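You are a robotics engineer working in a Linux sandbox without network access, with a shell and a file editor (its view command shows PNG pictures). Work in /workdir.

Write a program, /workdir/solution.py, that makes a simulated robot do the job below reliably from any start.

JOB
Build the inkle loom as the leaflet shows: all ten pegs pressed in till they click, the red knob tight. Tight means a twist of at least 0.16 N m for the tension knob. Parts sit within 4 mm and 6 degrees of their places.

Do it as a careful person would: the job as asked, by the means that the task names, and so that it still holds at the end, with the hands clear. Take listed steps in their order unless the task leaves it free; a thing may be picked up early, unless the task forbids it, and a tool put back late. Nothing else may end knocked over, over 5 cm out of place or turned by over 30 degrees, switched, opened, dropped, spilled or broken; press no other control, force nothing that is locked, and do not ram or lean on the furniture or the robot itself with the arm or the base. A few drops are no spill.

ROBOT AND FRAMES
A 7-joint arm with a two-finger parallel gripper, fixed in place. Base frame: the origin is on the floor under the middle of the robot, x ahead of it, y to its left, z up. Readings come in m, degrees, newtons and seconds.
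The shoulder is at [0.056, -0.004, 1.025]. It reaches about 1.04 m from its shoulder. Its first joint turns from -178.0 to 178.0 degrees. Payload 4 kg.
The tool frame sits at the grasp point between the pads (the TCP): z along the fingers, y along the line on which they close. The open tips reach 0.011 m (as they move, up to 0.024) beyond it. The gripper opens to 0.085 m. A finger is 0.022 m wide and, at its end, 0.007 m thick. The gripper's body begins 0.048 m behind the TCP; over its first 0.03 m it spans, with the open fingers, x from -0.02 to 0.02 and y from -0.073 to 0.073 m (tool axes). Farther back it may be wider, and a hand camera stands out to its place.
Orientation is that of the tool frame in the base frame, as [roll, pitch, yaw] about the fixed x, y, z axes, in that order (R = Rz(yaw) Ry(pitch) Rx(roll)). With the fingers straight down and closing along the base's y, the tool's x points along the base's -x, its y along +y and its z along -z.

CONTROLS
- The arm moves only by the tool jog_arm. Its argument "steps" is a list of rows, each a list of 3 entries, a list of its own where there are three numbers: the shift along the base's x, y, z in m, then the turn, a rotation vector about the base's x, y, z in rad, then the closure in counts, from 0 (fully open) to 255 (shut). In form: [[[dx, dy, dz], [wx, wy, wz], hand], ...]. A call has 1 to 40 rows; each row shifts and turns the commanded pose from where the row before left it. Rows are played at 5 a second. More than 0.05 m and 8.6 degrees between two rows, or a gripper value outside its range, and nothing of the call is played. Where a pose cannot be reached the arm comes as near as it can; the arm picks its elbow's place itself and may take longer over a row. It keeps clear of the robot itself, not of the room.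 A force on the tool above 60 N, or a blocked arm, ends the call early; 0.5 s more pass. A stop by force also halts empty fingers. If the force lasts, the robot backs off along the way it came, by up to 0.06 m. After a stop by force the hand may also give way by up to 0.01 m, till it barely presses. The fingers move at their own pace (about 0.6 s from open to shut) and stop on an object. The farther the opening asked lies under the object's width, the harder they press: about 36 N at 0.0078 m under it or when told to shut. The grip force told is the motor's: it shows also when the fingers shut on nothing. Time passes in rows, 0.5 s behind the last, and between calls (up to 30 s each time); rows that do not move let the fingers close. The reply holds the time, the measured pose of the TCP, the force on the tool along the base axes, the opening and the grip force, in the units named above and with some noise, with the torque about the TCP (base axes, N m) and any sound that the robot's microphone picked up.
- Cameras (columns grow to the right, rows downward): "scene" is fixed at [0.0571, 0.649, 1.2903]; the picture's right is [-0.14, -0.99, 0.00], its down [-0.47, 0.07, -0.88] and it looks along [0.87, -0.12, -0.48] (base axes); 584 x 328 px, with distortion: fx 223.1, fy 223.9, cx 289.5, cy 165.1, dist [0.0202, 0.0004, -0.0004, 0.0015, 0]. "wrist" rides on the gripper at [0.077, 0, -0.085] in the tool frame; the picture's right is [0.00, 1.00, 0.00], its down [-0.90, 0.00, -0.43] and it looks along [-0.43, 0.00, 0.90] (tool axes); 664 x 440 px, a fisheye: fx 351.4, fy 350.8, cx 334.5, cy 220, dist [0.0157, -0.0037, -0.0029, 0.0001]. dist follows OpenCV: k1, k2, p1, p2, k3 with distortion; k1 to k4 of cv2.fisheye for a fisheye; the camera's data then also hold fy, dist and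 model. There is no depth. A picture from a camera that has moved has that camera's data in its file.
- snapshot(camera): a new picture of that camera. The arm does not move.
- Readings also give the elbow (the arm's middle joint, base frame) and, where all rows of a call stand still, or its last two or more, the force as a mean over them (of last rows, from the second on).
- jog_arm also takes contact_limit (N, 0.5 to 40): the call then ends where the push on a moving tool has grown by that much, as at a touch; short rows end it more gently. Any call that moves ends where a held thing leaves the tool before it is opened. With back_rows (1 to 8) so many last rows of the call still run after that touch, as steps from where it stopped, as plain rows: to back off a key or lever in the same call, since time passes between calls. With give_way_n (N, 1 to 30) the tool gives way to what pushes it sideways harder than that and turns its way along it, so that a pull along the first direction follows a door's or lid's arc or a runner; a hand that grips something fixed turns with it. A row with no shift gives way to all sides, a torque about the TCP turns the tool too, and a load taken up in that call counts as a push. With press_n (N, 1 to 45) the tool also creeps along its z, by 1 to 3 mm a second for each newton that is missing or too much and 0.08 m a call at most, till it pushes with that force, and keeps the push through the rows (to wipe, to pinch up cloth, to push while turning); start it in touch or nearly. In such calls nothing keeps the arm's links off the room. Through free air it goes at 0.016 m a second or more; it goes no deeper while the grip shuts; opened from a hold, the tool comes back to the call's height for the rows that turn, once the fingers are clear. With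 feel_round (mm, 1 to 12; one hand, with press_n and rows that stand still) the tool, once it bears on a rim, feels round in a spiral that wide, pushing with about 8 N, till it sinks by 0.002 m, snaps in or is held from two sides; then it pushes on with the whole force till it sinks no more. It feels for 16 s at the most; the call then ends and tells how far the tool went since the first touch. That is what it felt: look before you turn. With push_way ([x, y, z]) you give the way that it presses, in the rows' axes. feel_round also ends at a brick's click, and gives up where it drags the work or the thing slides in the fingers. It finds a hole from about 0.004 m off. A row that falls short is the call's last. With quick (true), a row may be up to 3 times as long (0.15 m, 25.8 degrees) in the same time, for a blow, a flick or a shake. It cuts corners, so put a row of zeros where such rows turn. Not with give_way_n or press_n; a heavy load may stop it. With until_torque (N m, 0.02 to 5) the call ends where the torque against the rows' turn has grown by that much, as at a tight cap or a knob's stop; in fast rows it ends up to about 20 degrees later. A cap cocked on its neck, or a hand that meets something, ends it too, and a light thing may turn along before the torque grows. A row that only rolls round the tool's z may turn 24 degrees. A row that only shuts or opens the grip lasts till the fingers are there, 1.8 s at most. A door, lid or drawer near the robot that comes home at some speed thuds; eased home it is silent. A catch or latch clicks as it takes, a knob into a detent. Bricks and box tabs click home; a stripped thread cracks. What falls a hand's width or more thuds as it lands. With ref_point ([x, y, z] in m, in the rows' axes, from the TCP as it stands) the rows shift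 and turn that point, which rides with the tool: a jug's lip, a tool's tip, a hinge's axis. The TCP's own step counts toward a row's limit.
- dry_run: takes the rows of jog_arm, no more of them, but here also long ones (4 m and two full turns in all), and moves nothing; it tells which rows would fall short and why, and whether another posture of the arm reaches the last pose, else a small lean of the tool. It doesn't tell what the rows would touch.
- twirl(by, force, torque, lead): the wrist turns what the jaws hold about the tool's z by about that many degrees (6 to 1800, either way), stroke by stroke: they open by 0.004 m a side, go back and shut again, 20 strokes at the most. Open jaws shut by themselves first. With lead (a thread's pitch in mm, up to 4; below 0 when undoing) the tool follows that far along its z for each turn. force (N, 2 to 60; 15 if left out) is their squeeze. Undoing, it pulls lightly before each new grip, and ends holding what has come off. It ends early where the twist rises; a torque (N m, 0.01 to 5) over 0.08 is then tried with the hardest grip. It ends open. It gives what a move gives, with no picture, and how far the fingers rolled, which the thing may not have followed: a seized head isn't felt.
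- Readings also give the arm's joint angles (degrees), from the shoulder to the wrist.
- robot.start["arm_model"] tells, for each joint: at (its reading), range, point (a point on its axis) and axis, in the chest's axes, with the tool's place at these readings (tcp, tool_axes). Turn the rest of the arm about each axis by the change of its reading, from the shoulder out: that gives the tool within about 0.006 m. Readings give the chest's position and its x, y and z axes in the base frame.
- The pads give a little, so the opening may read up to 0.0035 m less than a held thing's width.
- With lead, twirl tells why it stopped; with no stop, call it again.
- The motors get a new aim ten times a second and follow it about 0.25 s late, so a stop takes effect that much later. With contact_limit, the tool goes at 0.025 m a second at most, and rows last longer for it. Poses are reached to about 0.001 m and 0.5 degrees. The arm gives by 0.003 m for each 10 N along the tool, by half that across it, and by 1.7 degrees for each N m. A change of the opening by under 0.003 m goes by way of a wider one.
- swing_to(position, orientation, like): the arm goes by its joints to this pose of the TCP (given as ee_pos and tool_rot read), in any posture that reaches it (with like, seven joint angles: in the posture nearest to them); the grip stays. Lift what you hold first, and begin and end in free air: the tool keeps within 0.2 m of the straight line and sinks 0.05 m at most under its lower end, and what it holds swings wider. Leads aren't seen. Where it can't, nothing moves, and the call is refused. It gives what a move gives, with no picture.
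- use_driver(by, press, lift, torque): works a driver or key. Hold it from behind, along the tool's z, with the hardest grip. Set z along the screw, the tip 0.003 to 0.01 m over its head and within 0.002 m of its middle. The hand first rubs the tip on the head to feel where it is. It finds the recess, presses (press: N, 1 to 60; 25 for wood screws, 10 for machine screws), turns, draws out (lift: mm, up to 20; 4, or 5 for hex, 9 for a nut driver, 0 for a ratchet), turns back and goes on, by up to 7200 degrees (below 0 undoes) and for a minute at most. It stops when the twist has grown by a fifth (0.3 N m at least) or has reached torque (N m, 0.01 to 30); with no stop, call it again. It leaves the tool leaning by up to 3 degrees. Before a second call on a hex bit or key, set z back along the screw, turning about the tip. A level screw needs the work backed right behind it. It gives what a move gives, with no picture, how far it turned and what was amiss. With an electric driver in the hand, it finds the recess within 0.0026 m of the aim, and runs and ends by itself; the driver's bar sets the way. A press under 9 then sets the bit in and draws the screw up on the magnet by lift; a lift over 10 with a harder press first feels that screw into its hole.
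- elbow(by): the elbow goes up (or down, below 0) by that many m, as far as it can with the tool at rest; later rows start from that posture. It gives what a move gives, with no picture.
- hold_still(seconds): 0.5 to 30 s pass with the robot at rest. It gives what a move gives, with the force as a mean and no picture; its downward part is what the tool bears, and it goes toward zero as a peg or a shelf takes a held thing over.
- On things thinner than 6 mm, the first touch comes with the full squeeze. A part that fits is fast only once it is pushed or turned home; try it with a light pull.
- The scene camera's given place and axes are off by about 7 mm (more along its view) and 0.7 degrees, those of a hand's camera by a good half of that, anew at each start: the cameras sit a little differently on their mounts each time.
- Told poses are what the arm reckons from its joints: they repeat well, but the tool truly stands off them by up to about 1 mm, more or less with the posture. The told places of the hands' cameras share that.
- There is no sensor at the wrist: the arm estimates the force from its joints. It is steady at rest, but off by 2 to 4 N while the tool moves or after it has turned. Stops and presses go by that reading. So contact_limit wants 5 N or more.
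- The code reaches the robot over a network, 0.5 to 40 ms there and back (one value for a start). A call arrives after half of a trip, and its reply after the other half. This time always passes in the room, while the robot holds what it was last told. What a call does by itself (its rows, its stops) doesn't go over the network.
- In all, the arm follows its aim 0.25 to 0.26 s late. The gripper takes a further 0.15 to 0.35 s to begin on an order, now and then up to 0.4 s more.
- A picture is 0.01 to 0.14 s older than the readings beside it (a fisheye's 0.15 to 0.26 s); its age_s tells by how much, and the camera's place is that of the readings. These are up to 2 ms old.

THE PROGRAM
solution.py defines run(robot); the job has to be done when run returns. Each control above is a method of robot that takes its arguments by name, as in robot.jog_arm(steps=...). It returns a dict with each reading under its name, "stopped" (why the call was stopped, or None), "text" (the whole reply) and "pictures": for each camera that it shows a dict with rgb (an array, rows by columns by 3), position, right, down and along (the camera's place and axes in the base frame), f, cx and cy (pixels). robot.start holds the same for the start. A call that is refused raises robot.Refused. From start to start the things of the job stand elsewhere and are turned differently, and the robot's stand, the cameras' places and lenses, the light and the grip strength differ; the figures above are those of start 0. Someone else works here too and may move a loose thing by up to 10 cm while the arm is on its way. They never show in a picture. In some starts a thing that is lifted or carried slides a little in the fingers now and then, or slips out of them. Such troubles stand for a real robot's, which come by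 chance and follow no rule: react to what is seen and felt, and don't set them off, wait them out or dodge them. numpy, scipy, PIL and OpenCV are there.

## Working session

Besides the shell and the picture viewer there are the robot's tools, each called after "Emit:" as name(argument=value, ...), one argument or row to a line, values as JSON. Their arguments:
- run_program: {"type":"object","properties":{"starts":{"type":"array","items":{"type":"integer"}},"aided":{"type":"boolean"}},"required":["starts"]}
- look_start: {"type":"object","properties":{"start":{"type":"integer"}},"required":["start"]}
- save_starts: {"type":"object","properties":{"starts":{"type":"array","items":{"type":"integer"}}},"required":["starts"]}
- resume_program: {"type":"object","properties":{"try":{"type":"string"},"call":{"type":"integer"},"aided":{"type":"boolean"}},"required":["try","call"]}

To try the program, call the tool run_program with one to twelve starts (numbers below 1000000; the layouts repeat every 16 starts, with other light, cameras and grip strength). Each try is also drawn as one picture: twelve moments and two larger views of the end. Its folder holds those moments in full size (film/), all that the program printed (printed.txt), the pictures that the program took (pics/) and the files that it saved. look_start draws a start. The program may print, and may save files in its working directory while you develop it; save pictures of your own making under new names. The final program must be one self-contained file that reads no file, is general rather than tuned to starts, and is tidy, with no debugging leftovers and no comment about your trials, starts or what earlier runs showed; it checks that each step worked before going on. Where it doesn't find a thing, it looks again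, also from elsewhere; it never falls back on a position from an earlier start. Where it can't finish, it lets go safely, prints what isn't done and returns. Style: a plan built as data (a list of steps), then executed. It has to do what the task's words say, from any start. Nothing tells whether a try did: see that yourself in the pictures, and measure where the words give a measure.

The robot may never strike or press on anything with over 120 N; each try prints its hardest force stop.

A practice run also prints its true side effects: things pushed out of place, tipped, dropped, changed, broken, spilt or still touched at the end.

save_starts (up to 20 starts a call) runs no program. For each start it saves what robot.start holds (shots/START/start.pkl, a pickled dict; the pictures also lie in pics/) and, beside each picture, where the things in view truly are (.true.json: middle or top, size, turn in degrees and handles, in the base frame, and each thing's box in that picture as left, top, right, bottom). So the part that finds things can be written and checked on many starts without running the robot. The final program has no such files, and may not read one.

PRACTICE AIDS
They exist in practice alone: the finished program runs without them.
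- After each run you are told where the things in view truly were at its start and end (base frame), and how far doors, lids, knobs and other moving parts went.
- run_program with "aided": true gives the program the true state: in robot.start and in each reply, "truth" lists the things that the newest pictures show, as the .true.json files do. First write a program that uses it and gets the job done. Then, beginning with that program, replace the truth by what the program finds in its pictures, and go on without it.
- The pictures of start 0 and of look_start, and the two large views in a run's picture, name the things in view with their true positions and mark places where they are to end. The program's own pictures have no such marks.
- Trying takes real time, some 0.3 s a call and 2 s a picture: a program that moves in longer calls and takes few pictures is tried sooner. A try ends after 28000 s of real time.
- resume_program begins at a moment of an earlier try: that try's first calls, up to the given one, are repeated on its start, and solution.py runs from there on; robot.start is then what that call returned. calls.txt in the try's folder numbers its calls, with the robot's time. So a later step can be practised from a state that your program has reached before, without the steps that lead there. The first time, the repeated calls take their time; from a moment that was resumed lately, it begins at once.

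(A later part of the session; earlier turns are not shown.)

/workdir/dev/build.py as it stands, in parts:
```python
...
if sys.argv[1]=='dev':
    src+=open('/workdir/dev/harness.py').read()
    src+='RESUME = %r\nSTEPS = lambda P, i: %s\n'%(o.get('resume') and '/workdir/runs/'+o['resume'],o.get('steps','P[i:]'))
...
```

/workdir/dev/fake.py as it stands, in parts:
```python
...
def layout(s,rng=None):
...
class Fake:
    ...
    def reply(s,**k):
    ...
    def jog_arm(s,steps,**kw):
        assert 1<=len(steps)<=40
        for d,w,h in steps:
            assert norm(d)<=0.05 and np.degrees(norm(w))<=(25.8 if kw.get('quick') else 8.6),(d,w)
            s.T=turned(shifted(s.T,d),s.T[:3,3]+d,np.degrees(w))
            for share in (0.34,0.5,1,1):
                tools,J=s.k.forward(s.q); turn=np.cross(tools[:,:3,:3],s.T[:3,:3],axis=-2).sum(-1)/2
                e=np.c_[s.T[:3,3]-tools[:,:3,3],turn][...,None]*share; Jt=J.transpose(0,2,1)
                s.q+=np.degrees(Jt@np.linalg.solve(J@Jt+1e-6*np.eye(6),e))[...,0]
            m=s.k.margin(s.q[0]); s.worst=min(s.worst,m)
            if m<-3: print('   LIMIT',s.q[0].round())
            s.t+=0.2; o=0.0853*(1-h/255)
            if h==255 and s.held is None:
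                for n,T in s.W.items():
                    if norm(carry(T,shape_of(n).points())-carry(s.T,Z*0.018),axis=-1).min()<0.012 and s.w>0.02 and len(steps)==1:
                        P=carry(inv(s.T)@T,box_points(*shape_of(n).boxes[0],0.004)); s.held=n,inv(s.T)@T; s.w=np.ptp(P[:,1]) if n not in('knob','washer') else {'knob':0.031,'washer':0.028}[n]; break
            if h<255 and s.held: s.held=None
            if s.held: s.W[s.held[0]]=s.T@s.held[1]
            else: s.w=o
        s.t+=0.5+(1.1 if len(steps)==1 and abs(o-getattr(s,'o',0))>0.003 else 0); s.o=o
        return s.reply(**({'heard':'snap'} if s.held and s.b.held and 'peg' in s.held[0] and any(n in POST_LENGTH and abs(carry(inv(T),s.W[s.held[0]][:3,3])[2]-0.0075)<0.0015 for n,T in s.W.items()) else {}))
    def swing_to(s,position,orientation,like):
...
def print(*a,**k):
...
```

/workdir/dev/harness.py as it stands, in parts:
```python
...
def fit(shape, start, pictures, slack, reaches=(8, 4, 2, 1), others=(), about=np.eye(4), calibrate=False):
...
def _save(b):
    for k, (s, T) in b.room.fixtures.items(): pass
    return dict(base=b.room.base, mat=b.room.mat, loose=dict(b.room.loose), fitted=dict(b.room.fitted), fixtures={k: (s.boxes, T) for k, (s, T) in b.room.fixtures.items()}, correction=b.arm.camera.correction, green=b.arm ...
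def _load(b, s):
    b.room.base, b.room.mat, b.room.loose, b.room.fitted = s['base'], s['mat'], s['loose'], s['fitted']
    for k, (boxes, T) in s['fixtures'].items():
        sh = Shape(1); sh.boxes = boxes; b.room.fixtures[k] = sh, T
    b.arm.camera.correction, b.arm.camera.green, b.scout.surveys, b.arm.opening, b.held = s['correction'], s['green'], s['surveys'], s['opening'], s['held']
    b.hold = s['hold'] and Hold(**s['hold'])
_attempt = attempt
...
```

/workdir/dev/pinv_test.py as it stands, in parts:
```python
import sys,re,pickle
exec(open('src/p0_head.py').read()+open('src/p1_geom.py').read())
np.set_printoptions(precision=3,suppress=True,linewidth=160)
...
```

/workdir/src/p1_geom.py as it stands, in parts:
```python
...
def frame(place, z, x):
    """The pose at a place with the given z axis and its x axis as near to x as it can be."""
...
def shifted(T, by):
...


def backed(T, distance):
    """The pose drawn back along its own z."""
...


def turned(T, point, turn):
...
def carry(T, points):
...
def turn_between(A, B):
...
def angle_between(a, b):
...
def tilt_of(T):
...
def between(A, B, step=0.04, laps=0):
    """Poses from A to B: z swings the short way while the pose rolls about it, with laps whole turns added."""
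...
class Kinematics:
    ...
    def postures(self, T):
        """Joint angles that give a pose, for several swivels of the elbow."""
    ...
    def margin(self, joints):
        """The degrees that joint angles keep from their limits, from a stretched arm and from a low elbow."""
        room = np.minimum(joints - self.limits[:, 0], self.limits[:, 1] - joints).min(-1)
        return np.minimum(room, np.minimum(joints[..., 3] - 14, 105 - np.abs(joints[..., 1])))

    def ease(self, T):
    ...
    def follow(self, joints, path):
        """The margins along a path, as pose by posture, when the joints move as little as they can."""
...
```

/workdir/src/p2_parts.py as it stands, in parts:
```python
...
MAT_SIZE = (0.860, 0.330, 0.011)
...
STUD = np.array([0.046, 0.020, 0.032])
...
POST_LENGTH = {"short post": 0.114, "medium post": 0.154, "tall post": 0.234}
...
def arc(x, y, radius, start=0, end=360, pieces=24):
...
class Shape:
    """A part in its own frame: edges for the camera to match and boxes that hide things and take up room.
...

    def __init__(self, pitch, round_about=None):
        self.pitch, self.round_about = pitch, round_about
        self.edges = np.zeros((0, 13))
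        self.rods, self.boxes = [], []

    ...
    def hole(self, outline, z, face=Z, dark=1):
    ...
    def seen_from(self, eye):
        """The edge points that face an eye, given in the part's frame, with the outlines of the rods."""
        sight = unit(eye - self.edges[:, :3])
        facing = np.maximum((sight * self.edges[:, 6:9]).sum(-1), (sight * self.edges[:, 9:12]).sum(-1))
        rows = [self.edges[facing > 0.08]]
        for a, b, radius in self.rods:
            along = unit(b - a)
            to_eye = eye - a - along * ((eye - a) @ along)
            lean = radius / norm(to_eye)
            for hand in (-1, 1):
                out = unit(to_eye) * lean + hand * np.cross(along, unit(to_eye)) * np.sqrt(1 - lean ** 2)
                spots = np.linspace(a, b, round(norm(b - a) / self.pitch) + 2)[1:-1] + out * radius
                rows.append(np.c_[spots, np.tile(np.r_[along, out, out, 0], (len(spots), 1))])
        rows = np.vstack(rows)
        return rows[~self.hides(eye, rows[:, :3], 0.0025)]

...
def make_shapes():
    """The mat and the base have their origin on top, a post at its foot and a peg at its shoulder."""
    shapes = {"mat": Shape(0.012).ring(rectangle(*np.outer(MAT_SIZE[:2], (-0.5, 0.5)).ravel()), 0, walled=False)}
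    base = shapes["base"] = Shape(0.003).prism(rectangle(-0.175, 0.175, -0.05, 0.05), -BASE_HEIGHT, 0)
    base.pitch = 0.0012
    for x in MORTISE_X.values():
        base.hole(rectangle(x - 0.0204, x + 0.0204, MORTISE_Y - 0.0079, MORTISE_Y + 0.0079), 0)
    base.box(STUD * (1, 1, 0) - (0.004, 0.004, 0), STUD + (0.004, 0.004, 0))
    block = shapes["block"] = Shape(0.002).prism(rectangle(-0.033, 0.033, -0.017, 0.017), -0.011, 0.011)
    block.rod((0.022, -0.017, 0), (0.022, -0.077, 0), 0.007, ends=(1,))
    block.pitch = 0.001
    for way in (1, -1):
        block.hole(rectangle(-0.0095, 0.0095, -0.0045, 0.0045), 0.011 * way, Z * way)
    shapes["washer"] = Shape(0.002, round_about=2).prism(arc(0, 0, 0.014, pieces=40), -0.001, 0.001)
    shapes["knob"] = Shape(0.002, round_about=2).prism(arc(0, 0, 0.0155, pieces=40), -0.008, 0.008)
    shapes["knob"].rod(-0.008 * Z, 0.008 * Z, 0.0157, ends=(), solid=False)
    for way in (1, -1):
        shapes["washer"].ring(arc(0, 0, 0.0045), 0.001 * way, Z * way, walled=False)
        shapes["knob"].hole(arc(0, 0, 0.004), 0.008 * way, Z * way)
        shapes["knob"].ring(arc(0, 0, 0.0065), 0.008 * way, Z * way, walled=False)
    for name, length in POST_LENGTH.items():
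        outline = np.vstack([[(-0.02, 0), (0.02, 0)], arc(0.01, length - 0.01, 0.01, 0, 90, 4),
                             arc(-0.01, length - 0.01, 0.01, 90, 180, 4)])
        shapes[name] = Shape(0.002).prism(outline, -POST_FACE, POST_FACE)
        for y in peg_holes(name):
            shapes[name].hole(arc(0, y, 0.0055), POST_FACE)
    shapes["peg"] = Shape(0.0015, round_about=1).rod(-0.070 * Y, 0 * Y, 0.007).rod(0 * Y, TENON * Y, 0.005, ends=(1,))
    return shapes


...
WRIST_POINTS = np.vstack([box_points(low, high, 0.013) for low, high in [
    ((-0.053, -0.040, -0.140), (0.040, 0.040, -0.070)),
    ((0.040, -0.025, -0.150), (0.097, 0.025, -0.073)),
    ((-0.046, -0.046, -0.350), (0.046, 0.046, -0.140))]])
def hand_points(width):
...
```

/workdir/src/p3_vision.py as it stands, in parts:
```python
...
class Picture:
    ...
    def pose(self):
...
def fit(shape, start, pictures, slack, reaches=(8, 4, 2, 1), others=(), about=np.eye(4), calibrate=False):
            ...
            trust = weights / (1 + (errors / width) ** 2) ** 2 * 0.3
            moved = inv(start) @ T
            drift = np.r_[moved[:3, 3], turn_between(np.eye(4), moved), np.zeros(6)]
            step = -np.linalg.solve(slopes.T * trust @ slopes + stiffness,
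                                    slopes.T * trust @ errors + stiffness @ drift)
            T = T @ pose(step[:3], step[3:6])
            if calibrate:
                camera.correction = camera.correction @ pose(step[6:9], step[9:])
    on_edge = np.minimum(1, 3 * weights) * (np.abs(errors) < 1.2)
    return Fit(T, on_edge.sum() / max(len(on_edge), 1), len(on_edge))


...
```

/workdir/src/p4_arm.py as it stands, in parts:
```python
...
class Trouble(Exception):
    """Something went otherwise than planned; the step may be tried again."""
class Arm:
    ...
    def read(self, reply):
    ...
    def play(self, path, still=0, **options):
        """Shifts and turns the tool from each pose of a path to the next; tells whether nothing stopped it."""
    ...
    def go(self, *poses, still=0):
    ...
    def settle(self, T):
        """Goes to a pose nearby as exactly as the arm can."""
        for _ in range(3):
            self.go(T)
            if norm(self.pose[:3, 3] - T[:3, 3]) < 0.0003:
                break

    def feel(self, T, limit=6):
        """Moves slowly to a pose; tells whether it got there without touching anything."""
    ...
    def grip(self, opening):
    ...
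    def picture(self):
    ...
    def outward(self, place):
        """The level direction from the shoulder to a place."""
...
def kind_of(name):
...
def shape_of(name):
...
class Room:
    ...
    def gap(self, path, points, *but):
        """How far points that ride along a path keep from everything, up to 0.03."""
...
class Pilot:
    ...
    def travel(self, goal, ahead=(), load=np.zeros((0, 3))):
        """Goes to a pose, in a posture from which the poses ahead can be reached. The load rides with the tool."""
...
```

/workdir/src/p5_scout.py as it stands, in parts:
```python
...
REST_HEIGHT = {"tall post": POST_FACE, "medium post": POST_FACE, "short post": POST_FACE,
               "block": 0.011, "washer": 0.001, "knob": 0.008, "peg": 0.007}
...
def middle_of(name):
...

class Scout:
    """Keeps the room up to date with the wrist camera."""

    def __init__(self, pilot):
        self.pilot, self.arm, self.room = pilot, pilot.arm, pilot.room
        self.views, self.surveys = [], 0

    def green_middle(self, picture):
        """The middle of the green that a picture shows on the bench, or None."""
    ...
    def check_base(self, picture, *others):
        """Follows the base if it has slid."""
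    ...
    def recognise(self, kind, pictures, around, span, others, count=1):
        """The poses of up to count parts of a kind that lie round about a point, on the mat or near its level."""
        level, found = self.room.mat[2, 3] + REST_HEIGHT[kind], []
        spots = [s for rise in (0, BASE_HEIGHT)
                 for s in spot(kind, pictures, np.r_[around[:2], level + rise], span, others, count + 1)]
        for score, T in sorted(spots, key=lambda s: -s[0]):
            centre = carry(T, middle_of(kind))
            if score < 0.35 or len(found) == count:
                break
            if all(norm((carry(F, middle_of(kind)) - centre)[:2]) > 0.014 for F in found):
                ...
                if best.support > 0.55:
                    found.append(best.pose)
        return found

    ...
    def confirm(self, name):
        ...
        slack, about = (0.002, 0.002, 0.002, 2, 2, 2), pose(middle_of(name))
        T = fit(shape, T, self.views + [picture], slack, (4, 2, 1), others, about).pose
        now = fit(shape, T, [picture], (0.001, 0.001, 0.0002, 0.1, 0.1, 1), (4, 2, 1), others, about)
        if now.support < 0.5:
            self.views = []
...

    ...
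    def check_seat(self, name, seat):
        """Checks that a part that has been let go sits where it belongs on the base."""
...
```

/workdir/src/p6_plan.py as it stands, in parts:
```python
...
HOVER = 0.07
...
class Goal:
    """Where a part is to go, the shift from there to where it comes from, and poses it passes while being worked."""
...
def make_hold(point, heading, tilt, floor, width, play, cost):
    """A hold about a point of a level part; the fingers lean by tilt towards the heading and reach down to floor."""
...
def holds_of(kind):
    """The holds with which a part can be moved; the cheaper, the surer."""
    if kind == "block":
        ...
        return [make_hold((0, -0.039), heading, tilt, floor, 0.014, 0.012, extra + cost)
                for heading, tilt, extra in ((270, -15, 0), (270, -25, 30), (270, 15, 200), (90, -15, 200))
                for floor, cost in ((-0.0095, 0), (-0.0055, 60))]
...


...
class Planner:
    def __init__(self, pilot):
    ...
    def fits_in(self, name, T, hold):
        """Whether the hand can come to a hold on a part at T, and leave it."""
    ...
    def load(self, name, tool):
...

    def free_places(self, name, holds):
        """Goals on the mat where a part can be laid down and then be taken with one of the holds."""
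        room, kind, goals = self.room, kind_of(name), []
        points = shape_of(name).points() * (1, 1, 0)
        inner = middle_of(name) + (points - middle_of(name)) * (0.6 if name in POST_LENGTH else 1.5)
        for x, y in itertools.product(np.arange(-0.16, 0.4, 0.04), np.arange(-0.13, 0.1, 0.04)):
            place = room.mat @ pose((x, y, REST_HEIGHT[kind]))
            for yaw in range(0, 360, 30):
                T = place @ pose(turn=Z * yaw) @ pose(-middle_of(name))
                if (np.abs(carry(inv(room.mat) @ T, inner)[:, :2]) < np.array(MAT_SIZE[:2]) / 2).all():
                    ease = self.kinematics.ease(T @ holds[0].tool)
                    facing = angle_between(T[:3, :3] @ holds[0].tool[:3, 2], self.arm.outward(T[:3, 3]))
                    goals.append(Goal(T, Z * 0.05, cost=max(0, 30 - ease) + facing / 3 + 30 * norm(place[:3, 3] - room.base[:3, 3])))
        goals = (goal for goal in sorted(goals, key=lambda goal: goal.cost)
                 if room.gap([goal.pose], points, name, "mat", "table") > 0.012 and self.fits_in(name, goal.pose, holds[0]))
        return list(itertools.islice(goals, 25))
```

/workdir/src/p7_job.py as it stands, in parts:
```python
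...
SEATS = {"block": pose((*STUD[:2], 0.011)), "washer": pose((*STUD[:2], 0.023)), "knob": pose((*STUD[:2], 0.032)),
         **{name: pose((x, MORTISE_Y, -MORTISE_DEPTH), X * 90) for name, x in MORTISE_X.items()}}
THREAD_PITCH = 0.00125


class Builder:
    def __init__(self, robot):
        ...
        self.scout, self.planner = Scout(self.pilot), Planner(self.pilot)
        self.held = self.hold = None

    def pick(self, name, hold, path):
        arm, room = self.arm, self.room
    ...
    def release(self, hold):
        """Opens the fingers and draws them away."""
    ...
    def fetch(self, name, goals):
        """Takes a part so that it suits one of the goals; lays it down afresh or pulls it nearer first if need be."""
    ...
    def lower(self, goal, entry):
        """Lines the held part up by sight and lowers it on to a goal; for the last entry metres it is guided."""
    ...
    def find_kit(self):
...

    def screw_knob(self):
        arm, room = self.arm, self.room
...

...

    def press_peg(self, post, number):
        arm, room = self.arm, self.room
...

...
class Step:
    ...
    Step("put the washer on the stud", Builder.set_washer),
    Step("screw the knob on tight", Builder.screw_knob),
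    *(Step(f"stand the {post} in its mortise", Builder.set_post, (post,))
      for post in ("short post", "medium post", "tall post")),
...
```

```bash
cd /workdir && python3 - <<'E'
import re
def sub(f,a,b,n=1):
    s=open(f).read(); assert s.count(a)>=1,(f,a); open(f,'w').write(s.replace(a,b) if n==0 else s.replace(a,b,n))
# geometry
sub('src/p1_geom.py','''        room = np.minimum(joints - self.limits[:, 0], self.limits[:, 1] - joints).min(-1)
''','''        room = np.minimum(joints - self.limits[:, 0], self.limits[:, 1] + (0, 0, 0, 3, 0, 0, 0) - joints).min(-1)
''')
sub('src/p2_parts.py','lean = radius / norm(to_eye)','lean = radius / max(norm(to_eye), radius)')
sub('src/p2_parts.py','''    def __init__(self, pitch, round_about=None):
        self.pitch, self.round_about = pitch, round_about
''','''    def __init__(self, pitch, round_about=None, rough=0):
        self.pitch, self.round_about, self.rough = pitch, round_about, rough
''')
sub('src/p2_parts.py','''shapes["knob"] = Shape(0.002, round_about=2).prism''','''shapes["knob"] = Shape(0.002, round_about=2, rough=0.0007).prism''')
sub('src/p2_parts.py','''        shapes["knob"].hole(arc(0, 0, 0.004), 0.008 * way, Z * way)
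''','''        shapes["knob"].hole(arc(0, 0, 0.004), 0.008 * way, Z * way, dark=0)
''')
sub('src/p3_vision.py','''    on_edge = np.minimum(1, 3 * weights) * (np.abs(errors) < 1.2)
''','''    nearest = min(norm(picture.pose[:3, 3] - T[:3, 3]) for picture in pictures)
    on_edge = np.minimum(1, 3 * weights) * (np.abs(errors) < max(1.2, shape.rough * pictures[0].focus[0] / nearest))
''')
sub('src/p4_arm.py','''        for _ in range(3):
            self.go(T)
            if norm(self.pose[:3, 3] - T[:3, 3]) < 0.0003:
                break
''','''        for _ in range(3):
            self.go(T, still=1)
            if norm(self.pose[:3, 3] - T[:3, 3]) < 0.0004:
                break
''')
sub('src/p6_plan.py','''((270, -15, 0), (270, -25, 30), (270, 15, 200), (90, -15, 200))''','''((270, -15, 0), (270, -7, 20), (270, -25, 30), (270, 15, 200), (90, -15, 200))''')
E
python3 -c "
import pickle;s=pickle.load(open('/workdir/shots/0/start.pkl','rb'));print(s['arm_model']['range']); print(s.keys())"; sed -n 1,60p runs/016_start13/log.txt | cut -c1-200; cat runs/011_start13/solution.py | sed -n '/^def run/,$p'; cat runs/011_start13/printed.txt | cut -c1-200 | tail -70
```

```text
[[-175.0, 175.0], [-126.0, 126.0], [-175.0, 175.0], [2.0, 145.0], [-175.0, 175.0], [-117.0, 117.0], [-175.0, 175.0]]
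dict_keys(['stopped', 'text', 'time', 'ee_pos', 'tool_rot', 'force', 'ft_torque', 'grip_width', 'gripper_force', 'joint angles', 'elbow', 'chest position', 'chest axes', 'pictures', 'arm_model'])
STEP 0 find the base and the parts call 0 t 0 cpu 0
    c1 t4.8  try_route<travel n21  [ 215.1  463.9 1100.6] F [ 0.1 -2.1 -0.2] w85.3 q [-26  -6 -42 114 -15  30  15]   
  fit#1 glimpse_base base [1] sup 1.00 n699 moved [-2.1 -8.5 17.7] [ 0.  -0.  -0.3] at [299.1 650.1 777.7] yaw -44.87
    c4 t12.4  try_route<travel n5  [ 285.6  619.9 1008.3] F [ 1.3 -1.1 -0.3] w85.3 q [  0  33 -37  81  29  48 -21]   
    c7 t16.1  try_route<travel n12  [293.6 652.4 895.2] F [ 0.6 -1.3  1.3] w85.3 q [  6  64 -52  43  40  85  75]   
    c10 t20.2  try_route<travel n13  [269.6 579.2 863.8] F [ 0.9 -0.4 -0.8] w85.3 q [ 34  37  17 127  14 -35 -19]   
    c13 t24.2  try_route<travel n13  [305.7 648.9 893.6] F [ 1.3 -1.4  0.2] w85.3 q [ 30  57  18  44 -10  81 -86]   
    c16 t27.9  try_route<travel n12  [292.2 633.4 892.2] F [-0.  -0.3 -0.1] w85.3 q [19 41 -6 78  6 44 -4]   
  fit#7 find_base base [2, 3, 4, 5, 6] sup 0.98 n2683 moved [-0.  -5.9  5.5] [-0.  -0.  -0.1] at [299.1 644.3 783.2] yaw -45.00
  correction [-1.6  2.3 -5.6] [-0.9  3.3  1.1]
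  fit#8 find_base mat [2, 3, 4, 5, 6] sup 0.95 n379 moved [-0.2 -0.2 -0. ] [-0.  0. -0.] 
    c19 t31.0  try_route<travel n8  [574.2 521.7 979.9] F [-0.3 -0.4  0.8] w85.3 q [-3 42  0 63  0 50  0]   
    c22 t33.3  try_route<travel n5  [379.4 516.2 981. ] F [ 0.6 -1.9  1.6] w85.3 q [ 7 24 -4 94  3 36 -3]   
    c25 t35.6  try_route<travel n5  [188.7 511.9 980.6] F [ 0.4 -1.1  0.1] w85.3 q [ 19  14 -11 110   6  31  -5]   
    c28 t37.9  try_route<travel n5  [  1.1 510.1 980.3] F [ 1.3 -0.6  0.5] w85.3 q [ 33  12 -20 113   9  31  -9]   
  recognise#17 tall post [7, 8, 9, 10] 1 of 1 cpu 2.6
       [385.6 -57.7 -26.3] sup 0.82 err [ 0.2 -0.3 -1.1] yaw -45.0/-45 tilt 0.7/0
  recognise#22 medium post [7, 8, 9, 10] 1 of 1 cpu 2.4
       [312.4 -97.8 -26. ] sup 0.96 err [-0.9 -0.8 -0.8] yaw -45.0/-45 tilt 0.9/0
  recognise#27 short post [7, 8, 9, 10] 1 of 1 cpu 1.9
       [ 240.2 -117.7  -26. ] sup 0.92 err [-0.2 -0.2 -0.8] yaw -44.9/-45 tilt 0.3/0
  recognise#29 block [7, 8, 9, 10] 1 of 1 cpu 3.3
       [-168.6 -203.9  -21.6] sup 0.94 err [-0.1 -0.8  0.6] yaw 27.3/27 tilt 2.0/0
  recognise#31 washer [7, 8, 9, 10] 1 of 1 cpu 0.3
       [  10.  -149.9  -24.3] sup 0.87 err [-0.6 -0.6 -1.1] yaw -0.0/-45 tilt 0.4/0
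  recognise#49 knob [7, 8, 9, 10] 1 of 1 cpu 0.9
       [ 166.3 -100.6  -25.4] sup 0.77 err [-0.6 -0.1 -1.2] yaw 0.0/28 tilt 2.6/0
  recognise#70 peg [7, 8, 9, 10] 10 of 10 cpu 1.6
       [-390.  -144.5  -20.9] sup 0.78 err [-1.1 -0.3 -0.6] yaw -45.3/-45 tilt 1.6/90
       [-305.8 -144.8  -21. ] sup 0.76 err [-0.4 -0.6 -0.7] yaw -44.7/-45 tilt 1.2/90
       [-348.  -144.5  -20.9] sup 0.82 err [-0.1 -0.3 -0.6] yaw -45.1/-45 tilt 1.3/90
       [-263.8 -134.3  -21.7] sup 0.64 err [-0.8 -1.1 -1.3] yaw 134.7/-45 tilt 1.4/90
       [-388.7  -15.9  -16.3] sup 0.62 err [  0.1 -12.8   3.4] yaw 134.2/-45 tilt 5.0/90
       [-306.   -14.4  -20.1] sup 0.77 err [-0.6 -0.4 -0.1] yaw -44.7/-45 tilt 1.5/90
       [-349.2  -10.3  -26.3] sup 0.62 err [-2.1  4.4 -7. ] yaw -44.1/-45 tilt 9.8/90
       [-222.2   -4.5  -20.1] sup 0.69 err [-1.  -0.7  0.8] yaw 134.2/-45 tilt 6.5/90
       [-222.  -144.6  -21.5] sup 0.82 err [-0.7  0.3 -1.2] yaw -45.4/-45 tilt 1.2/90
       [-264.   -14.7  -20.1] sup 0.74 err [-1.  -0.7  0. ] yaw -44.8/-45 tilt 1.3/90
STEP 1 set the tension block over the stud call 30 t 38.6 cpu 19
    c31 t53.2  try_route<travel n5  [ 98.4 431.1 862.4] F [ 1.1 -1.1  0. ] w85.3 q [ 54  22   3 126  42  28 -51]   
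    c34 t55.8  try_route<travel n5  [155.8 417.7 863.1] F [-0.6 -1.7  0.5] w85.3 q [-20  29 -44 125   4  21   6]   
  recognise#74 block [11, 12] 1 of 1 cpu 0.6
       [-168.8 -204.1  -21.7] sup 0.92 err [-0.3 -1.1 -0.6] yaw 27.1/27 tilt 0.4/0
  pick block tilt 0 w 0.034 cost 0
    c37 t58.6  try_route<travel n3  [129.5 437.2 847.8] F [ 0.4 -1.6  0.6] w56.4 q [ 15  31 -24 110  17  43 -22]   
  fit#76 confirm block [11, 12, 13] sup 0.84 n929 moved [ 0.  -0.2  0.1] [-0.4  0.1 -0.1] err [-0.3 -1.3 -0.2] yaw 27.0/27 tilt 0.6/0
  fit#77 confirm block [13] sup 0.81 n300 moved [-0.  -0.1 -0. ] [ 0.   0.  -0.1] err [-0.3 -1.5 -0.2] yaw 26.9/27 tilt 0.6/0
    c40 t60.3  pick<pick n2  [128.3 436.4 800.3] F [-0.6  0.8 -0.2] w56.4 q [ 19  36 -20 112  21  36 -26]   
    c41 t62.0  feel<pick n6 {'contact_limit': 6} [129.3 436.8 778.9] F [ 1.5 -1.6  0.1] w56.0 q [ 20  39 -18 113  22  32 -26]   
    c42 t63.6  grip<pick n1  [129.3 436.8 779. ] F [ 1.7 -1.3  0.3] w34.0 q [ 20  39 -18 113  22  32 -26]   
    c43 t64.5  pick<pick n2  [129.  435.8 839. ] F [ 0.6 -1.4 -2. ] w34.0 q [ 17  32 -22 110  18  42 -23]   
    c44 t67.5  try_route<travel n11  [342.7 664.6 861. ] F [ 2.9 -0.6  0.4] w34.0 q [ 18  64  -4  33   3  83 -65]   
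  fit#79 check_hold block [14] sup 0.71 n248 moved [-0.3 -0.2 -0.5] [ 0.1 -2.8  0. ] err [-1.6  0.  -1. ] yaw -44.9/-45 tilt 2.6/1
  fit#80 check_base base [14] sup 0.85 n175 moved [0.2 0.1 0.1] [-0.   0.1 -0. ] at [299.3 644.3 783.3] yaw -45.04
    c47 t69.0  settle<lower n1  [342.9 664.5 848.2] F [ 1.6 -1.   0.5] w34.0 q [ 17  67  -4  29   2  85 -64]   
    c48 t71.9  feel<lower n10 {'contact_limit': 6} [343.7 665.  814.3] F [ 0.6 -1.2  1.2] w34.0 q [ 17  68  -4  33   2  81 -64]  stopped in row 10: the force on the tool changed by as much as was aske
    c49 t73.2  grip<release n1  [343.7 665.  814.3] F [ 0.3 -1.3  0.6] w55.5 q [ 17  68  -4  33   2  81 -64]   
    c50 t74.2  release<set_block n2  [347.  665.  884.1] F [ 1.1 -1.9 -1. ] w55.5 q [ 17  67  -4  23   1  91 -64]   
  fit#82 check_base base [15] sup 0.93 n403 moved [-0.1 -0.  -0.1] [-0.  0. -0.] at [299.2 644.3 783.2] yaw -45.05
  fit#83 check_seat block [15] sup 0.84 n247 moved [ 0.9 -0.1 -1.1] [-1.1 -0.3 -0.1] err [-1.1 -1.5 -2.3] yaw -45.2/-45 tilt 1.2/0
def run(robot):
    A=Arm(robot)
    name='tall post'
    post(A,name,[0.899,-0.069,0.7585],0.234,-0.049,0.085)
    P,H,n=fetch(A,0,name,0.136,True)
    A.still(2); brief(A,'rest',[name],H[2])
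    for i in range(8):
        A.read(A.r.jog_arm(steps=[[(n*0.0012).tolist(),[0,0,0],255]]+[[[0,0,0],[0,0,0],255]]*2)); brief(A,i,[name],H[2])
    ref=(H-A.T[:3,3]); ref-=n*(ref@n)
    for i in range(10):
        w=n*np.radians(7)
        rows=[[(n*0.0002).tolist(),(w*s).tolist(),255] for s in (1,1,-1,-1,-1,-1,1,1)]+[[[0,0,0],[0,0,0],255]]*2
        A.read(A.r.jog_arm(steps=rows,ref_point=ref.tolist())); brief(A,'tw%d'%i,[name],H[2])
        if 'heard' in A.last: break
    A.snap()
gripper_force: 40.4
joint angles: [-3.2, 79.5, -23.8, 6.4, 2.8, 118.5, 136.5]
elbow: [0.4719, -0.029, 1.1041]
out of reach, approached as far as the arm can: row 14 (row 14: joint 6 at its end (1 is at the shoulder); short by 0.004 m and 8.0 degrees)
joints allow a turn about the tool's z of: [310.0, -40.0]
chest position: [0.0001, 0.0, 1.0249]
chest axes: [[1.0, 0.0, 0.0], [0.0, 1.0, 0.0], [0.0, 0.0, 1.0]]
SHORT time: 14.4
ee_pos: [0.6579, 0.0721, 0.8651]
tool_rot: [179.7, -30.6, 144.1]
force: [0.3, -0.3, -0.9]
ft_torque: [-0.16, -0.16, 0.28]
grip_width: 0.04
gripper_force: 41.0
joint angles: [-3.1, 78.9, -23.6, 8.1, 3.1, 117.6, 138.3]
elbow: [0.4712, -0.028, 1.108]
out of reach, approached as far as the arm can: row 1 (row 1: joint 6 at its end (1 is at the shoulder); short by 0.006 m and 6.0 degrees)
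joints allow a turn about the tool's z of: [310.0, -30.0]
chest position: [0.0001, 0.0, 1.0249]
chest axes: [[1.0, -0.0001, 0.0], [0.0001, 1.0, 0.0], [0.0, 0.0, 1.0]]
SHORT time: 15.7
ee_pos: [0.6539, 0.0754, 0.8568]
tool_rot: [179.2, -30.2, 150.0]
force: [0.0, -0.3, 0.6]
ft_torque: [-0.16, -0.35, 0.29]
grip_width: 0.04
gripper_force: 40.8
joint angles: [-1.9, 79.4, -22.8, 8.2, 4.4, 117.9, 143.6]
elbow: [0.473, -0.0193, 1.105]
out of reach, approached as far as the arm can: row 4 (row 4: joint 6 at its end (1 is at the shoulder); short by 0.003 m and 3.0 degrees)
joints allow a turn about the tool's z of: [320.0, -30.0]
chest position: [0.0001, 0.0, 1.0249]
chest axes: [[1.0, 0.0, 0.0], [0.0, 1.0, 0.0], [0.0, 0.0, 1.0]]
SHORT time: 17.9
ee_pos: [0.6516, 0.0752, 0.8773]
tool_rot: [178.9, -29.4, 150.1]
force: [-0.7, 0.4, 1.6]
ft_torque: [-0.2, -0.24, 0.04]
grip_width: 0.06
gripper_force: 0.0
joint angles: [-2.5, 76.0, -23.0, 12.2, 4.2, 116.6, 142.9]
elbow: [0.4671, -0.0242, 1.1291]
out of reach, approached as far as the arm can: row 1 (row 1: joint 6 at its end (1 is at the shoulder); short by 0.011 m and 0.0 degrees)
joints allow a turn about the tool's z of: [320.0, -30.0]
chest position: [0.0001, 0.0, 1.0249]
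chest axes: [[1.0, 0.0, 0.0], [0.0, 1.0, 0.0], [0.0, 0.0, 1.0]]
   truth tall post [0.3 0.5 0.8] 65.0 4 [0.751, 0.782] [0.04, 0.234, 0.015]
swing t 32.7 p [0.3 0.5 0.9] F [ 0.  -0.8 -0.2] w 0.06 0.1 psi -2 q7 -137.7 None []
grip t 36.0 p [0.3 0.5 0.8] F [ 1.3 -0.7  0.3] w 0.0404 41.0 psi -2 q7 -162.6 None ['mean force: [0.16, -1.45, -0.16]']
roll t 41.8 p [0.3 0.6 1. ] F [-0.4 -1.3  1.6] w 0.0404 40.9 psi -23 q7 -140.5 None []
near t 43.4 p [0.3 0.6 0.9] F [-1.2 -2.3 -0.2] w 0.0404 40.2 psi -24 q7 -139.0 None []
   truth tall post [0.3 0.7 0.9] -47.0 94 [0.79, 1.025] [0.04, 0.234, 0.015]
feel t 47.0 p [0.3 0.6 0.9] F [0.2 0.6 0. ] w 0.0404 40.9 psi -26 q7 -136.5 stopped in row 5: it sank and bears again, or is held from two sides; the commanded pose is now the measured one ['mean forc
   truth tall post [0.2 0.7 0.9] -45.0 90 [0.759, 0.993] [0.04, 0.234, 0.015]
rest [249.5 604.2 911.4] [-1.3 -2.  -0.1]   [('tall ', [249.6, 665.4, 876.0], -45.0, 90), ('warp ', [249.6, 615.9, 896.0], -45.0, 90)]
0 [249.8 605.3 911.3] [-0.7 -2.2  0.7]   [('tall ', [249.6, 665.4, 876.0], -45.0, 90), ('warp ', [249.6, 617.3, 896.0], -45.0, 90)]
1 [248.9 606.6 911.3] [ 1.2 -0.9  1.4]   [('tall ', [250.3, 666.1, 876.0], -45.0, 90), ('warp ', [248.9, 618.0, 896.0], -45.0, 90)]
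2 [249.2 608.  911.3] [ 0.3 -1.8  0.4]   [('tall ', [248.9, 667.5, 876.0], -45.0, 89), ('warp ', [248.9, 619.4, 896.0], -45.0, 90)]
3 [249.  609.1 911.3] [-0.4 -0.6 -0.3]   [('tall ', [251.0, 668.2, 877.0], -45.0, 88), ('warp ', [249.6, 620.1, 896.0], -45.0, 90)]
4 [249.2 609.7 911.3] [-1.3 -2.5 -0.8]   [('tall ', [251.0, 668.2, 877.0], -45.0, 88), ('warp ', [248.9, 620.8, 896.0], -45.0, 90)]
5 [249.3 610.4 911.3] [-0.1 -4.3  0. ]   [('tall ', [251.7, 668.9, 877.0], -45.0, 88), ('warp ', [249.6, 621.5, 896.0], -45.0, 90)]
6 [248.8 612.  911.5] [-0.1 -4.2  0.4]   [('tall ', [251.7, 670.3, 877.0], -45.0, 87), ('warp ', [248.9, 623.7, 896.0], -45.0, 90)]
7 [249.1 613.1 911.7] [ 0.4 -4.4 -0.2]   [('tall ', [251.0, 671.0, 877.0], -45.0, 87), ('warp ', [248.9, 625.1, 896.0], -45.0, 90)]
tw0 [249.  614.2 910.9] [-1.4 -2.  -0.5]   [('tall ', [248.9, 667.5, 876.0], -45.0, 88), ('warp ', [248.9, 625.1, 895.0], -45.0, 90)]
tw1 [248.8 615.2 910.8] [ 0.1 -1.9 -0.8]   [('tall ', [249.6, 668.2, 876.0], -45.0, 88), ('warp ', [248.9, 626.5, 895.0], -45.0, 90)]
tw2 [249.1 616.7 910.8] [ 0.  -3.4 -1. ]   [('tall ', [248.9, 668.9, 876.0], -45.0, 88), ('warp ', [248.9, 627.9, 895.0], -45.0, 90)]
tw3 [249.2 617.6 910.8] [-1.  -2.7 -1.3]   [('tall ', [248.9, 668.9, 876.0], -45.0, 88), ('warp ', [249.6, 628.6, 895.0], -45.0, 90)]
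tw4 [249.  618.6 910.8] [ 1.5 -3.9 -1.7]   [('tall ', [248.9, 670.3, 876.0], -45.0, 88), ('warp ', [248.9, 629.3, 895.0], -45.0, 90)]
tw5 [249.  620.1 910.7] [ 0.1 -3.4 -1.9]   [('tall ', [248.9, 668.9, 876.0], -45.0, 88), ('warp ', [248.9, 630.7, 895.0], -45.0, 90)]
tw6 [249.3 621.1 910.6] [ 0.4 -2.7 -0.6] snap  [('tall ', [248.9, 668.9, 876.0], -45.0, 88), ('warp ', [248.9, 632.2, 895.0], -45.0, 90)]
```

```bash
cd /workdir && python3 - <<'E'
import re
def sub(f,a,b,n=1):
    s=open(f).read(); assert s.count(a)>=1,(f,a); open(f,'w').write(s.replace(a,b) if n==0 else s.replace(a,b,n))
def cut(f,a,b,new):
    s=open(f).read(); i=s.index(a); j=s.index(b,i) if b else len(s); open(f,'w').write(s[:i]+new+s[j:])
sub('src/p5_scout.py','''class Scout:''','''def levelled(name, T):
    """The pose laid flat, if it is as flat as the camera can tell."""
    if tilt_of(T) > (2 if name in POST_LENGTH else 5):
        return T
    return frame(carry(T, middle_of(name)), Z, T[:3, 0]) @ pose(-middle_of(name))


class Scout:''')
sub('src/p5_scout.py','''                    found.append(best.pose)''','''                    found.append(levelled(kind, best.pose))''')
sub('src/p5_scout.py','''        T = fit(shape, T, self.views + [picture], slack, (4, 2, 1), others, about).pose
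''','''        T = levelled(name, fit(shape, T, self.views + [picture], slack, (4, 2, 1), others, about).pose)
''')
cut('src/p6_plan.py','    def free_places(',None,'''    def free_places(self, name, holds):
        """Goals on the mat where a part can be laid down and then be taken with the first of the holds."""
        room, tool, middle = self.room, holds[0].tool, middle_of(name)
        points = shape_of(name).points() * (1, 1, 0)
        borne = middle + (points - middle) * (0.6 if name in POST_LENGTH else 1.5)

        def cost(T):
            facing = angle_between(T[:3, :3] @ tool[:3, 2], self.arm.outward(T[:3, 3]))
            distance = norm(carry(T, middle) - room.base[:3, 3])
            return max(0, 30 - self.kinematics.ease(T @ tool)) + facing / 3 + 30 * distance

        def on_mat(T):
            return (np.abs(carry(inv(room.mat) @ T, borne)[:, :2]) < np.array(MAT_SIZE[:2]) / 2).all()

        def free(goal):
            return room.gap([goal.pose], points, name, "mat", "table") > 0.012 and self.fits_in(name, goal.pose, holds[0])

        goals = []
        for yaw in range(0, 360, 30):
            places = [room.mat @ pose((x, y, REST_HEIGHT[kind_of(name)]), Z * yaw) @ pose(-middle)
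                      for x in np.arange(-0.16, 0.4, 0.04) for y in np.arange(-0.13, 0.1, 0.04)]
            ranked = sorted((Goal(T, Z * 0.05, cost=cost(T)) for T in filter(on_mat, places)), key=lambda g: g.cost)
            goals += itertools.islice(filter(free, ranked), 4)
        return goals

    def turning_hold(self, T):
        """The hold on the knob at T that lets the hand turn farthest about the stud, and how far either way."""
        out = T[:3, :3].T @ self.arm.outward(T[:3, 3])
        best = None, 0
        for tilt in (0, 10, 20, 30):
            hold = make_hold((0, 0), np.degrees(np.arctan2(out[1], out[0])), tilt, -0.0065, 0.031, 0.020, 0)
            angles, joints = np.arange(0, 161, 8), self.kinematics.postures(T @ hold.tool)[0]
            good = np.full(len(angles), self.fits_in("knob", T, hold))
            for way in (1, -1):
                path = [T @ pose(turn=Z * way * angle) @ hold.tool for angle in angles]
                good &= self.kinematics.follow(joints, path)[:, 0] > 10
                good &= [self.kinematics.ease(P) > 10 and self.room.gap([P], WRIST_POINTS) > 0.01 for P in path]
            sweep = angles[np.logical_and.accumulate(good)].max(initial=0)
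            best = max(best, (hold, sweep), key=lambda pair: pair[1])
        if best[1] < 16:
            raise Trouble("the hand has no room to turn the knob")
        return best
''')
cut('src/p7_job.py','    def screw_knob(','    def press_peg(','''    def start_knob(self):
        """Sets the knob on the stud and gives it a quarter turn, so that the thread takes."""
        self.wound = 0
        starts = [self.room.base @ self.knob_seat() @ pose(turn=Z * spin) for spin in range(0, 360, 30)]
        self.lower(self.fetch("knob", [Goal(T, Z * 0.020, [T @ pose(turn=Z * -88)]) for T in starts]), 0)
        self.wind(88)
        self.arm.grip(self.hold.opening)
        self.wind(-44)
        self.release(self.hold)
        self.scout.check_seat("knob", self.knob_seat())

    def knob_seat(self):
        """Where the knob is on the base, to judge by how far it has been wound on."""
        return shifted(SEATS["knob"], Z * THREAD_PITCH * max(0, SEATING_TURN - self.wound) / 360)

    def wind(self, angle):
        """Turns the hand clockwise about the stud, down its thread if it grips; tells whether nothing stopped it."""
        arm, stud = self.arm, carry(self.room.base, STUD)
        gripping, quick, start = arm.opening == 0, abs(angle) > 60, arm.pose
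        lead = THREAD_PITCH / 360 * (gripping and self.wound < SEATING_TURN)
        path = [shifted(turned(start, stud, Z * -a), Z * -a * lead)
                for a in np.linspace(0, angle, int(abs(angle) / (16 if quick else 8.1)) + 2)]
        free = arm.play(path, quick=quick, **({"until_torque": 0.45} if gripping else {}))
        if gripping:
            self.wound += (20 - turn_between(start, arm.pose)[2]) % 360 - 20
        return free

    def tighten_knob(self):
        """Winds the knob down in long strokes, then in short ones till these meet a twist well over the one asked.

        Such a twist stops the stroke, or shows in the torque as the fingers open, or turns the base a little.
        """
        arm, room, firm = self.arm, self.room, []
        hold, sweep = self.planner.turning_hold(room.base @ self.knob_seat())
        arm.opening = hold.opening
        grasp = room.base @ self.knob_seat() @ hold.tool
        self.pilot.travel(backed(grasp, HOVER), between(backed(grasp, HOVER), grasp))
        self.scout.check_seat("knob", self.knob_seat())
        grasp = room.base @ self.knob_seat() @ hold.tool
        arm.go(backed(grasp, 0.022))
        arm.feel(grasp)
        while self.wound < SEATING_TURN + 70 or sum(firm[-3:]) < 2:
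            if self.wound > SEATING_TURN + 720:
                self.release(hold)
                raise Trouble("the knob does not come tight")
            half = np.clip((SEATING_TURN - 110 - self.wound) / 2, 16, sweep)
            self.wind(turn_between(room.base @ hold.tool, arm.pose)[2] - half)
            before = room.base
            self.scout.check_base(arm.picture())
            if firm:
                firm[-1] |= turn_between(before, room.base)[2] < -2
            arm.go(room.base @ self.knob_seat() @ pose(turn=Z * half) @ hold.tool)
            arm.grip(0)
            if abs(arm.width - hold.width) > 0.003:
                self.release(hold)
                raise Trouble("the fingers did not get round the knob")
            stopped = not self.wind(2 * half)
            twist = arm.torque[2]
            arm.grip(hold.opening)
            firm.append(stopped or abs(twist - arm.torque[2]) > 0.25)
            print("stroke", round(half), round(self.wound), stopped, round(twist, 2), round(arm.torque[2], 2))
        self.release(hold)
        self.scout.check_seat("knob", SEATS["knob"])

''')
sub('src/p7_job.py','THREAD_PITCH = 0.00125\n','THREAD_PITCH = 0.00125\nSEATING_TURN = 2270\n')
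sub('src/p7_job.py','        self.held = self.hold = None\n','        self.held = self.hold = None\n        self.wound = 0\n')
sub('src/p7_job.py','''    Step("screw the knob on tight", Builder.screw_knob),
''','''    Step("start the knob on the stud", Builder.start_knob),
    Step("turn the knob tight", Builder.tighten_knob),
''')
sub('dev/harness.py','held=b.held,','held=b.held, wound=b.wound,')
sub('dev/harness.py',"    b.hold = s['hold']","    b.wound = s.get('wound', 0)\n    b.hold = s['hold']")
sub('dev/fake.py',"        return s.reply(**({'heard'","        if 'until_torque' in kw and s.b.wound>2270: return dict(s.reply(),stopped='torque')\n        return s.reply(**({'heard'")
E
(python3 dev/fake.py 0 1 2 3 4 5 6 7 > tmp/f1.txt 2>&1 &  python3 dev/fake.py 8 9 10 11 12 13 14 15 > tmp/f2.txt 2>&1; wait); cat tmp/f1.txt tmp/f2.txt
```

```text
stand the tall post in its mortise: the tall post lies where it cannot be taken
stand the tall post in its mortise: the tall post lies where it cannot be taken
stand the tall post in its mortise: the tall post lies where it cannot be taken
stand the tall post in its mortise: the tall post lies where it cannot be taken
FAILED 0 stand the tall post in its mortise
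0 sim 442 [44, 26, 20, 48, 185, 49, 49] pics 76 swings 2 lays 3 drags 0 margin 9 cpu 17
1 sim 863 [32, 22, 21, 25, 148, 48, 51, 80, 39, 40, 40, 42, 39, 39, 40, 50, 53, 52] pics 119 swings 4 lays 3 drags 1 margin 9 cpu 18
2 sim 840 [32, 24, 20, 24, 148, 48, 53, 67, 39, 40, 40, 41, 40, 41, 41, 42, 51, 51] pics 119 swings 2 lays 3 drags 1 margin 11 cpu 19
3 sim 851 [41, 22, 20, 24, 148, 49, 53, 62, 40, 40, 40, 41, 40, 41, 41, 49, 51, 51] pics 117 swings 5 lays 3 drags 0 margin 0 cpu 17
4 sim 810 [38, 24, 20, 25, 148, 25, 51, 50, 39, 40, 40, 41, 41, 41, 49, 42, 52, 44] pics 113 swings 3 lays 2 drags 0 margin 7 cpu 14
5 sim 797 [32, 23, 21, 25, 147, 25, 52, 28, 49, 40, 41, 41, 40, 39, 39, 50, 52, 52] pics 109 swings 4 lays 1 drags 0 margin 4 cpu 12
6 sim 861 [32, 23, 20, 24, 185, 49, 28, 60, 39, 41, 42, 42, 41, 42, 42, 55, 45, 51] pics 119 swings 2 lays 1 drags 2 margin 6 cpu 16
7 sim 874 [32, 25, 21, 44, 147, 61, 58, 52, 39, 40, 41, 41, 40, 39, 39, 50, 52, 52] pics 121 swings 5 lays 4 drags 0 margin 7 cpu 20
8 sim 798 [32, 22, 22, 24, 148, 25, 28, 54, 50, 42, 40, 42, 39, 40, 39, 50, 52, 52] pics 107 swings 5 lays 0 drags 1 margin 7 cpu 11
9 sim 884 [32, 24, 22, 43, 185, 25, 63, 50, 39, 40, 40, 41, 40, 41, 49, 42, 52, 53] pics 123 swings 4 lays 3 drags 0 margin 11 cpu 14
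10 sim 938 [32, 22, 19, 59, 211, 25, 51, 82, 39, 40, 40, 48, 40, 41, 41, 51, 44, 53] pics 131 swings 4 lays 3 drags 2 margin 5 cpu 21
11 sim 889 [32, 27, 21, 25, 185, 59, 54, 58, 39, 41, 40, 42, 39, 39, 40, 51, 44, 53] pics 123 swings 4 lays 3 drags 0 margin 10 cpu 17
12 sim 879 [32, 35, 21, 23, 180, 47, 53, 53, 39, 40, 40, 41, 39, 39, 39, 52, 53, 53] pics 122 swings 4 lays 3 drags 0 margin 10 cpu 17
13 sim 834 [38, 22, 20, 23, 148, 51, 51, 50, 40, 40, 41, 41, 41, 41, 49, 42, 52, 44] pics 117 swings 3 lays 3 drags 0 margin 7 cpu 16
14 sim 865 [33, 23, 22, 24, 180, 57, 27, 84, 39, 39, 39, 41, 39, 41, 40, 42, 51, 44] pics 122 swings 2 lays 2 drags 2 margin 7 cpu 18
15 sim 841 [33, 22, 20, 24, 185, 60, 27, 51, 38, 40, 41, 41, 41, 41, 41, 42, 52, 44] pics 119 swings 2 lays 2 drags 0 margin 7 cpu 14
```

```bash
cd /workdir && cat > tmp/a.py <<'E'
import sys; sys.argv=['x']
exec(open('/workdir/dev/fake.py').read().split("if __name__")[0]); V_=True
for s in range(16):
    base,W=layout(s); T=W['tall post']; r=Fake(s)
    ends=carry(T,[(0,0,0),(0,0.234,0)])
    print(s,'ends base frame',carry(inv(base),ends).round(3).tolist(),'dist',norm((ends-r.k.shoulder)[:,:2],axis=-1),'tilt',round(tilt_of(T)))
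r=Fake(0); b=r.b=Builder(r); b.find_kit()
for n in ('short post','medium post','knob','washer','block'): del b.room.loose[n]
T=b.room.loose['tall post']
for h in holds_of('tall post'):
    tool=T@h.tool; way=[backed(tool, d) for d in (0, 0.015, 0.035, HOVER)]
    e=[round(b.arm.kinematics.ease(x)) for x in (tool, way[-1], shifted(tool, Z * 0.06))]
    if min(e)>-5: print(h.tool[:3,3],round(180-tilt_of(h.tool)),e,b.room.gap(way, hand_points(h.opening), 'tall post'),b.room.gap(way[:1], hand_points(h.width), 'tall post'))
E
python3 tmp/a.py; python3 -c "
import json
for t in json.load(open('/workdir/shots/0/pics/000_scene.true.json'))['things']:
    if 'post' in t['name']: print(t)"
```

```text
0 ends base frame [[0.361, -0.157, -0.019], [0.547, -0.016, -0.039]] dist [0.804 1.037] tilt 5
1 ends base frame [[0.457, -0.233, -0.027], [0.369, -0.016, -0.027]] dist [0.737 0.787] tilt 0
2 ends base frame [[0.391, -0.145, -0.027], [0.435, 0.085, -0.027]] dist [0.809 0.979] tilt 0
3 ends base frame [[0.372, -0.137, -0.027], [0.409, 0.094, -0.027]] dist [0.772 0.933] tilt 0
4 ends base frame [[0.385, -0.175, -0.027], [0.385, 0.059, -0.027]] dist [0.771 0.922] tilt 0
5 ends base frame [[0.501, -0.015, -0.041], [0.365, -0.203, -0.013]] dist [0.921 0.698] tilt 7
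6 ends base frame [[0.506, -0.212, -0.041], [0.37, -0.024, -0.013]] dist [0.903 0.891] tilt 7
7 ends base frame [[0.385, -0.175, -0.027], [0.385, 0.059, -0.027]] dist [0.73  0.888] tilt 0
8 ends base frame [[0.409, -0.002, -0.013], [0.492, -0.218, -0.045]] dist [0.833 0.801] tilt 8
9 ends base frame [[0.385, -0.175, -0.027], [0.385, 0.059, -0.027]] dist [0.761 0.926] tilt 0
10 ends base frame [[0.381, 0.0, -0.022], [0.588, -0.109, -0.038]] dist [0.917 0.992] tilt 4
11 ends base frame [[0.385, -0.175, -0.027], [0.385, 0.059, -0.027]] dist [0.761 0.926] tilt 0
12 ends base frame [[0.27, -0.068, -0.027], [0.43, 0.103, -0.027]] dist [0.724 0.957] tilt 0
13 ends base frame [[0.385, -0.175, -0.027], [0.385, 0.059, -0.027]] dist [0.771 0.922] tilt 0
14 ends base frame [[0.413, -0.099, -0.027], [0.409, 0.135, -0.027]] dist [0.894 1.03 ] tilt 0
15 ends base frame [[0.251, -0.135, -0.027], [0.452, -0.014, -0.027]] dist [0.729 0.961] tilt 0
   swing [-108.  -12. -108.  109.  -36.   31.   35.] [-39.  15. -72.  99.  24.  53. -21.] dev 0.04 sink 0.00
   swing [-28.  38. -82.  78.  33.  92.  59.] [ 18.   4.   0. 118.  -1.   8.   1.] dev 0.11 sink 0.08
[-0.     0.014  0.019] 30 [27, 36, 24] 0.011129355647521488 0.00784627040885999
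[-0.     0.012  0.023] 30 [27, 36, 24] 0.014792154961221327 0.011509069722559828
[-0.     0.007  0.018] 45 [43, 53, 48] 0.010649034408968472 0.007874050855549153
[-0.     0.004  0.021] 45 [43, 53, 49] 0.014440760951906384 0.011665777398487065
[-0.     0.053  0.018] 45 [37, 47, 38] 0.0066398702425761735 0.0038648866891568545
[-0.     0.05   0.021] 45 [37, 48, 39] 0.010431596785514086 0.007656613232094767
[-0.     0.099  0.018] 45 [19, 38, 18] 0.002630706076183875 -0.00014427747723544382
[-0.     0.096  0.021] 45 [21, 39, 20] 0.006422432619121787 0.0036474490657024683
{'name': 'short post', 'centre': [0.765, -0.07, 0.758], 'size': [0.04, 0.114, 0.015], 'yaw': -32.0, 'tilt': 0, 'foot_top_z': [0.751, 0.766], 'box': [419, 180, 452, 193]}
{'name': 'tall post', 'centre': [0.964, -0.174, 0.756], 'size': [0.04, 0.234, 0.015], 'yaw': -98.0, 'tilt': 5, 'foot_top_z': [0.74, 0.773], 'box': [411, 153, 444, 175]}
{'name': 'medium post', 'centre': [0.855, -0.081, 0.758], 'size': [0.04, 0.154, 0.015], 'yaw': -45.0, 'tilt': 0, 'foot_top_z': [0.751, 0.766], 'box': [404, 167, 443, 184]}
```

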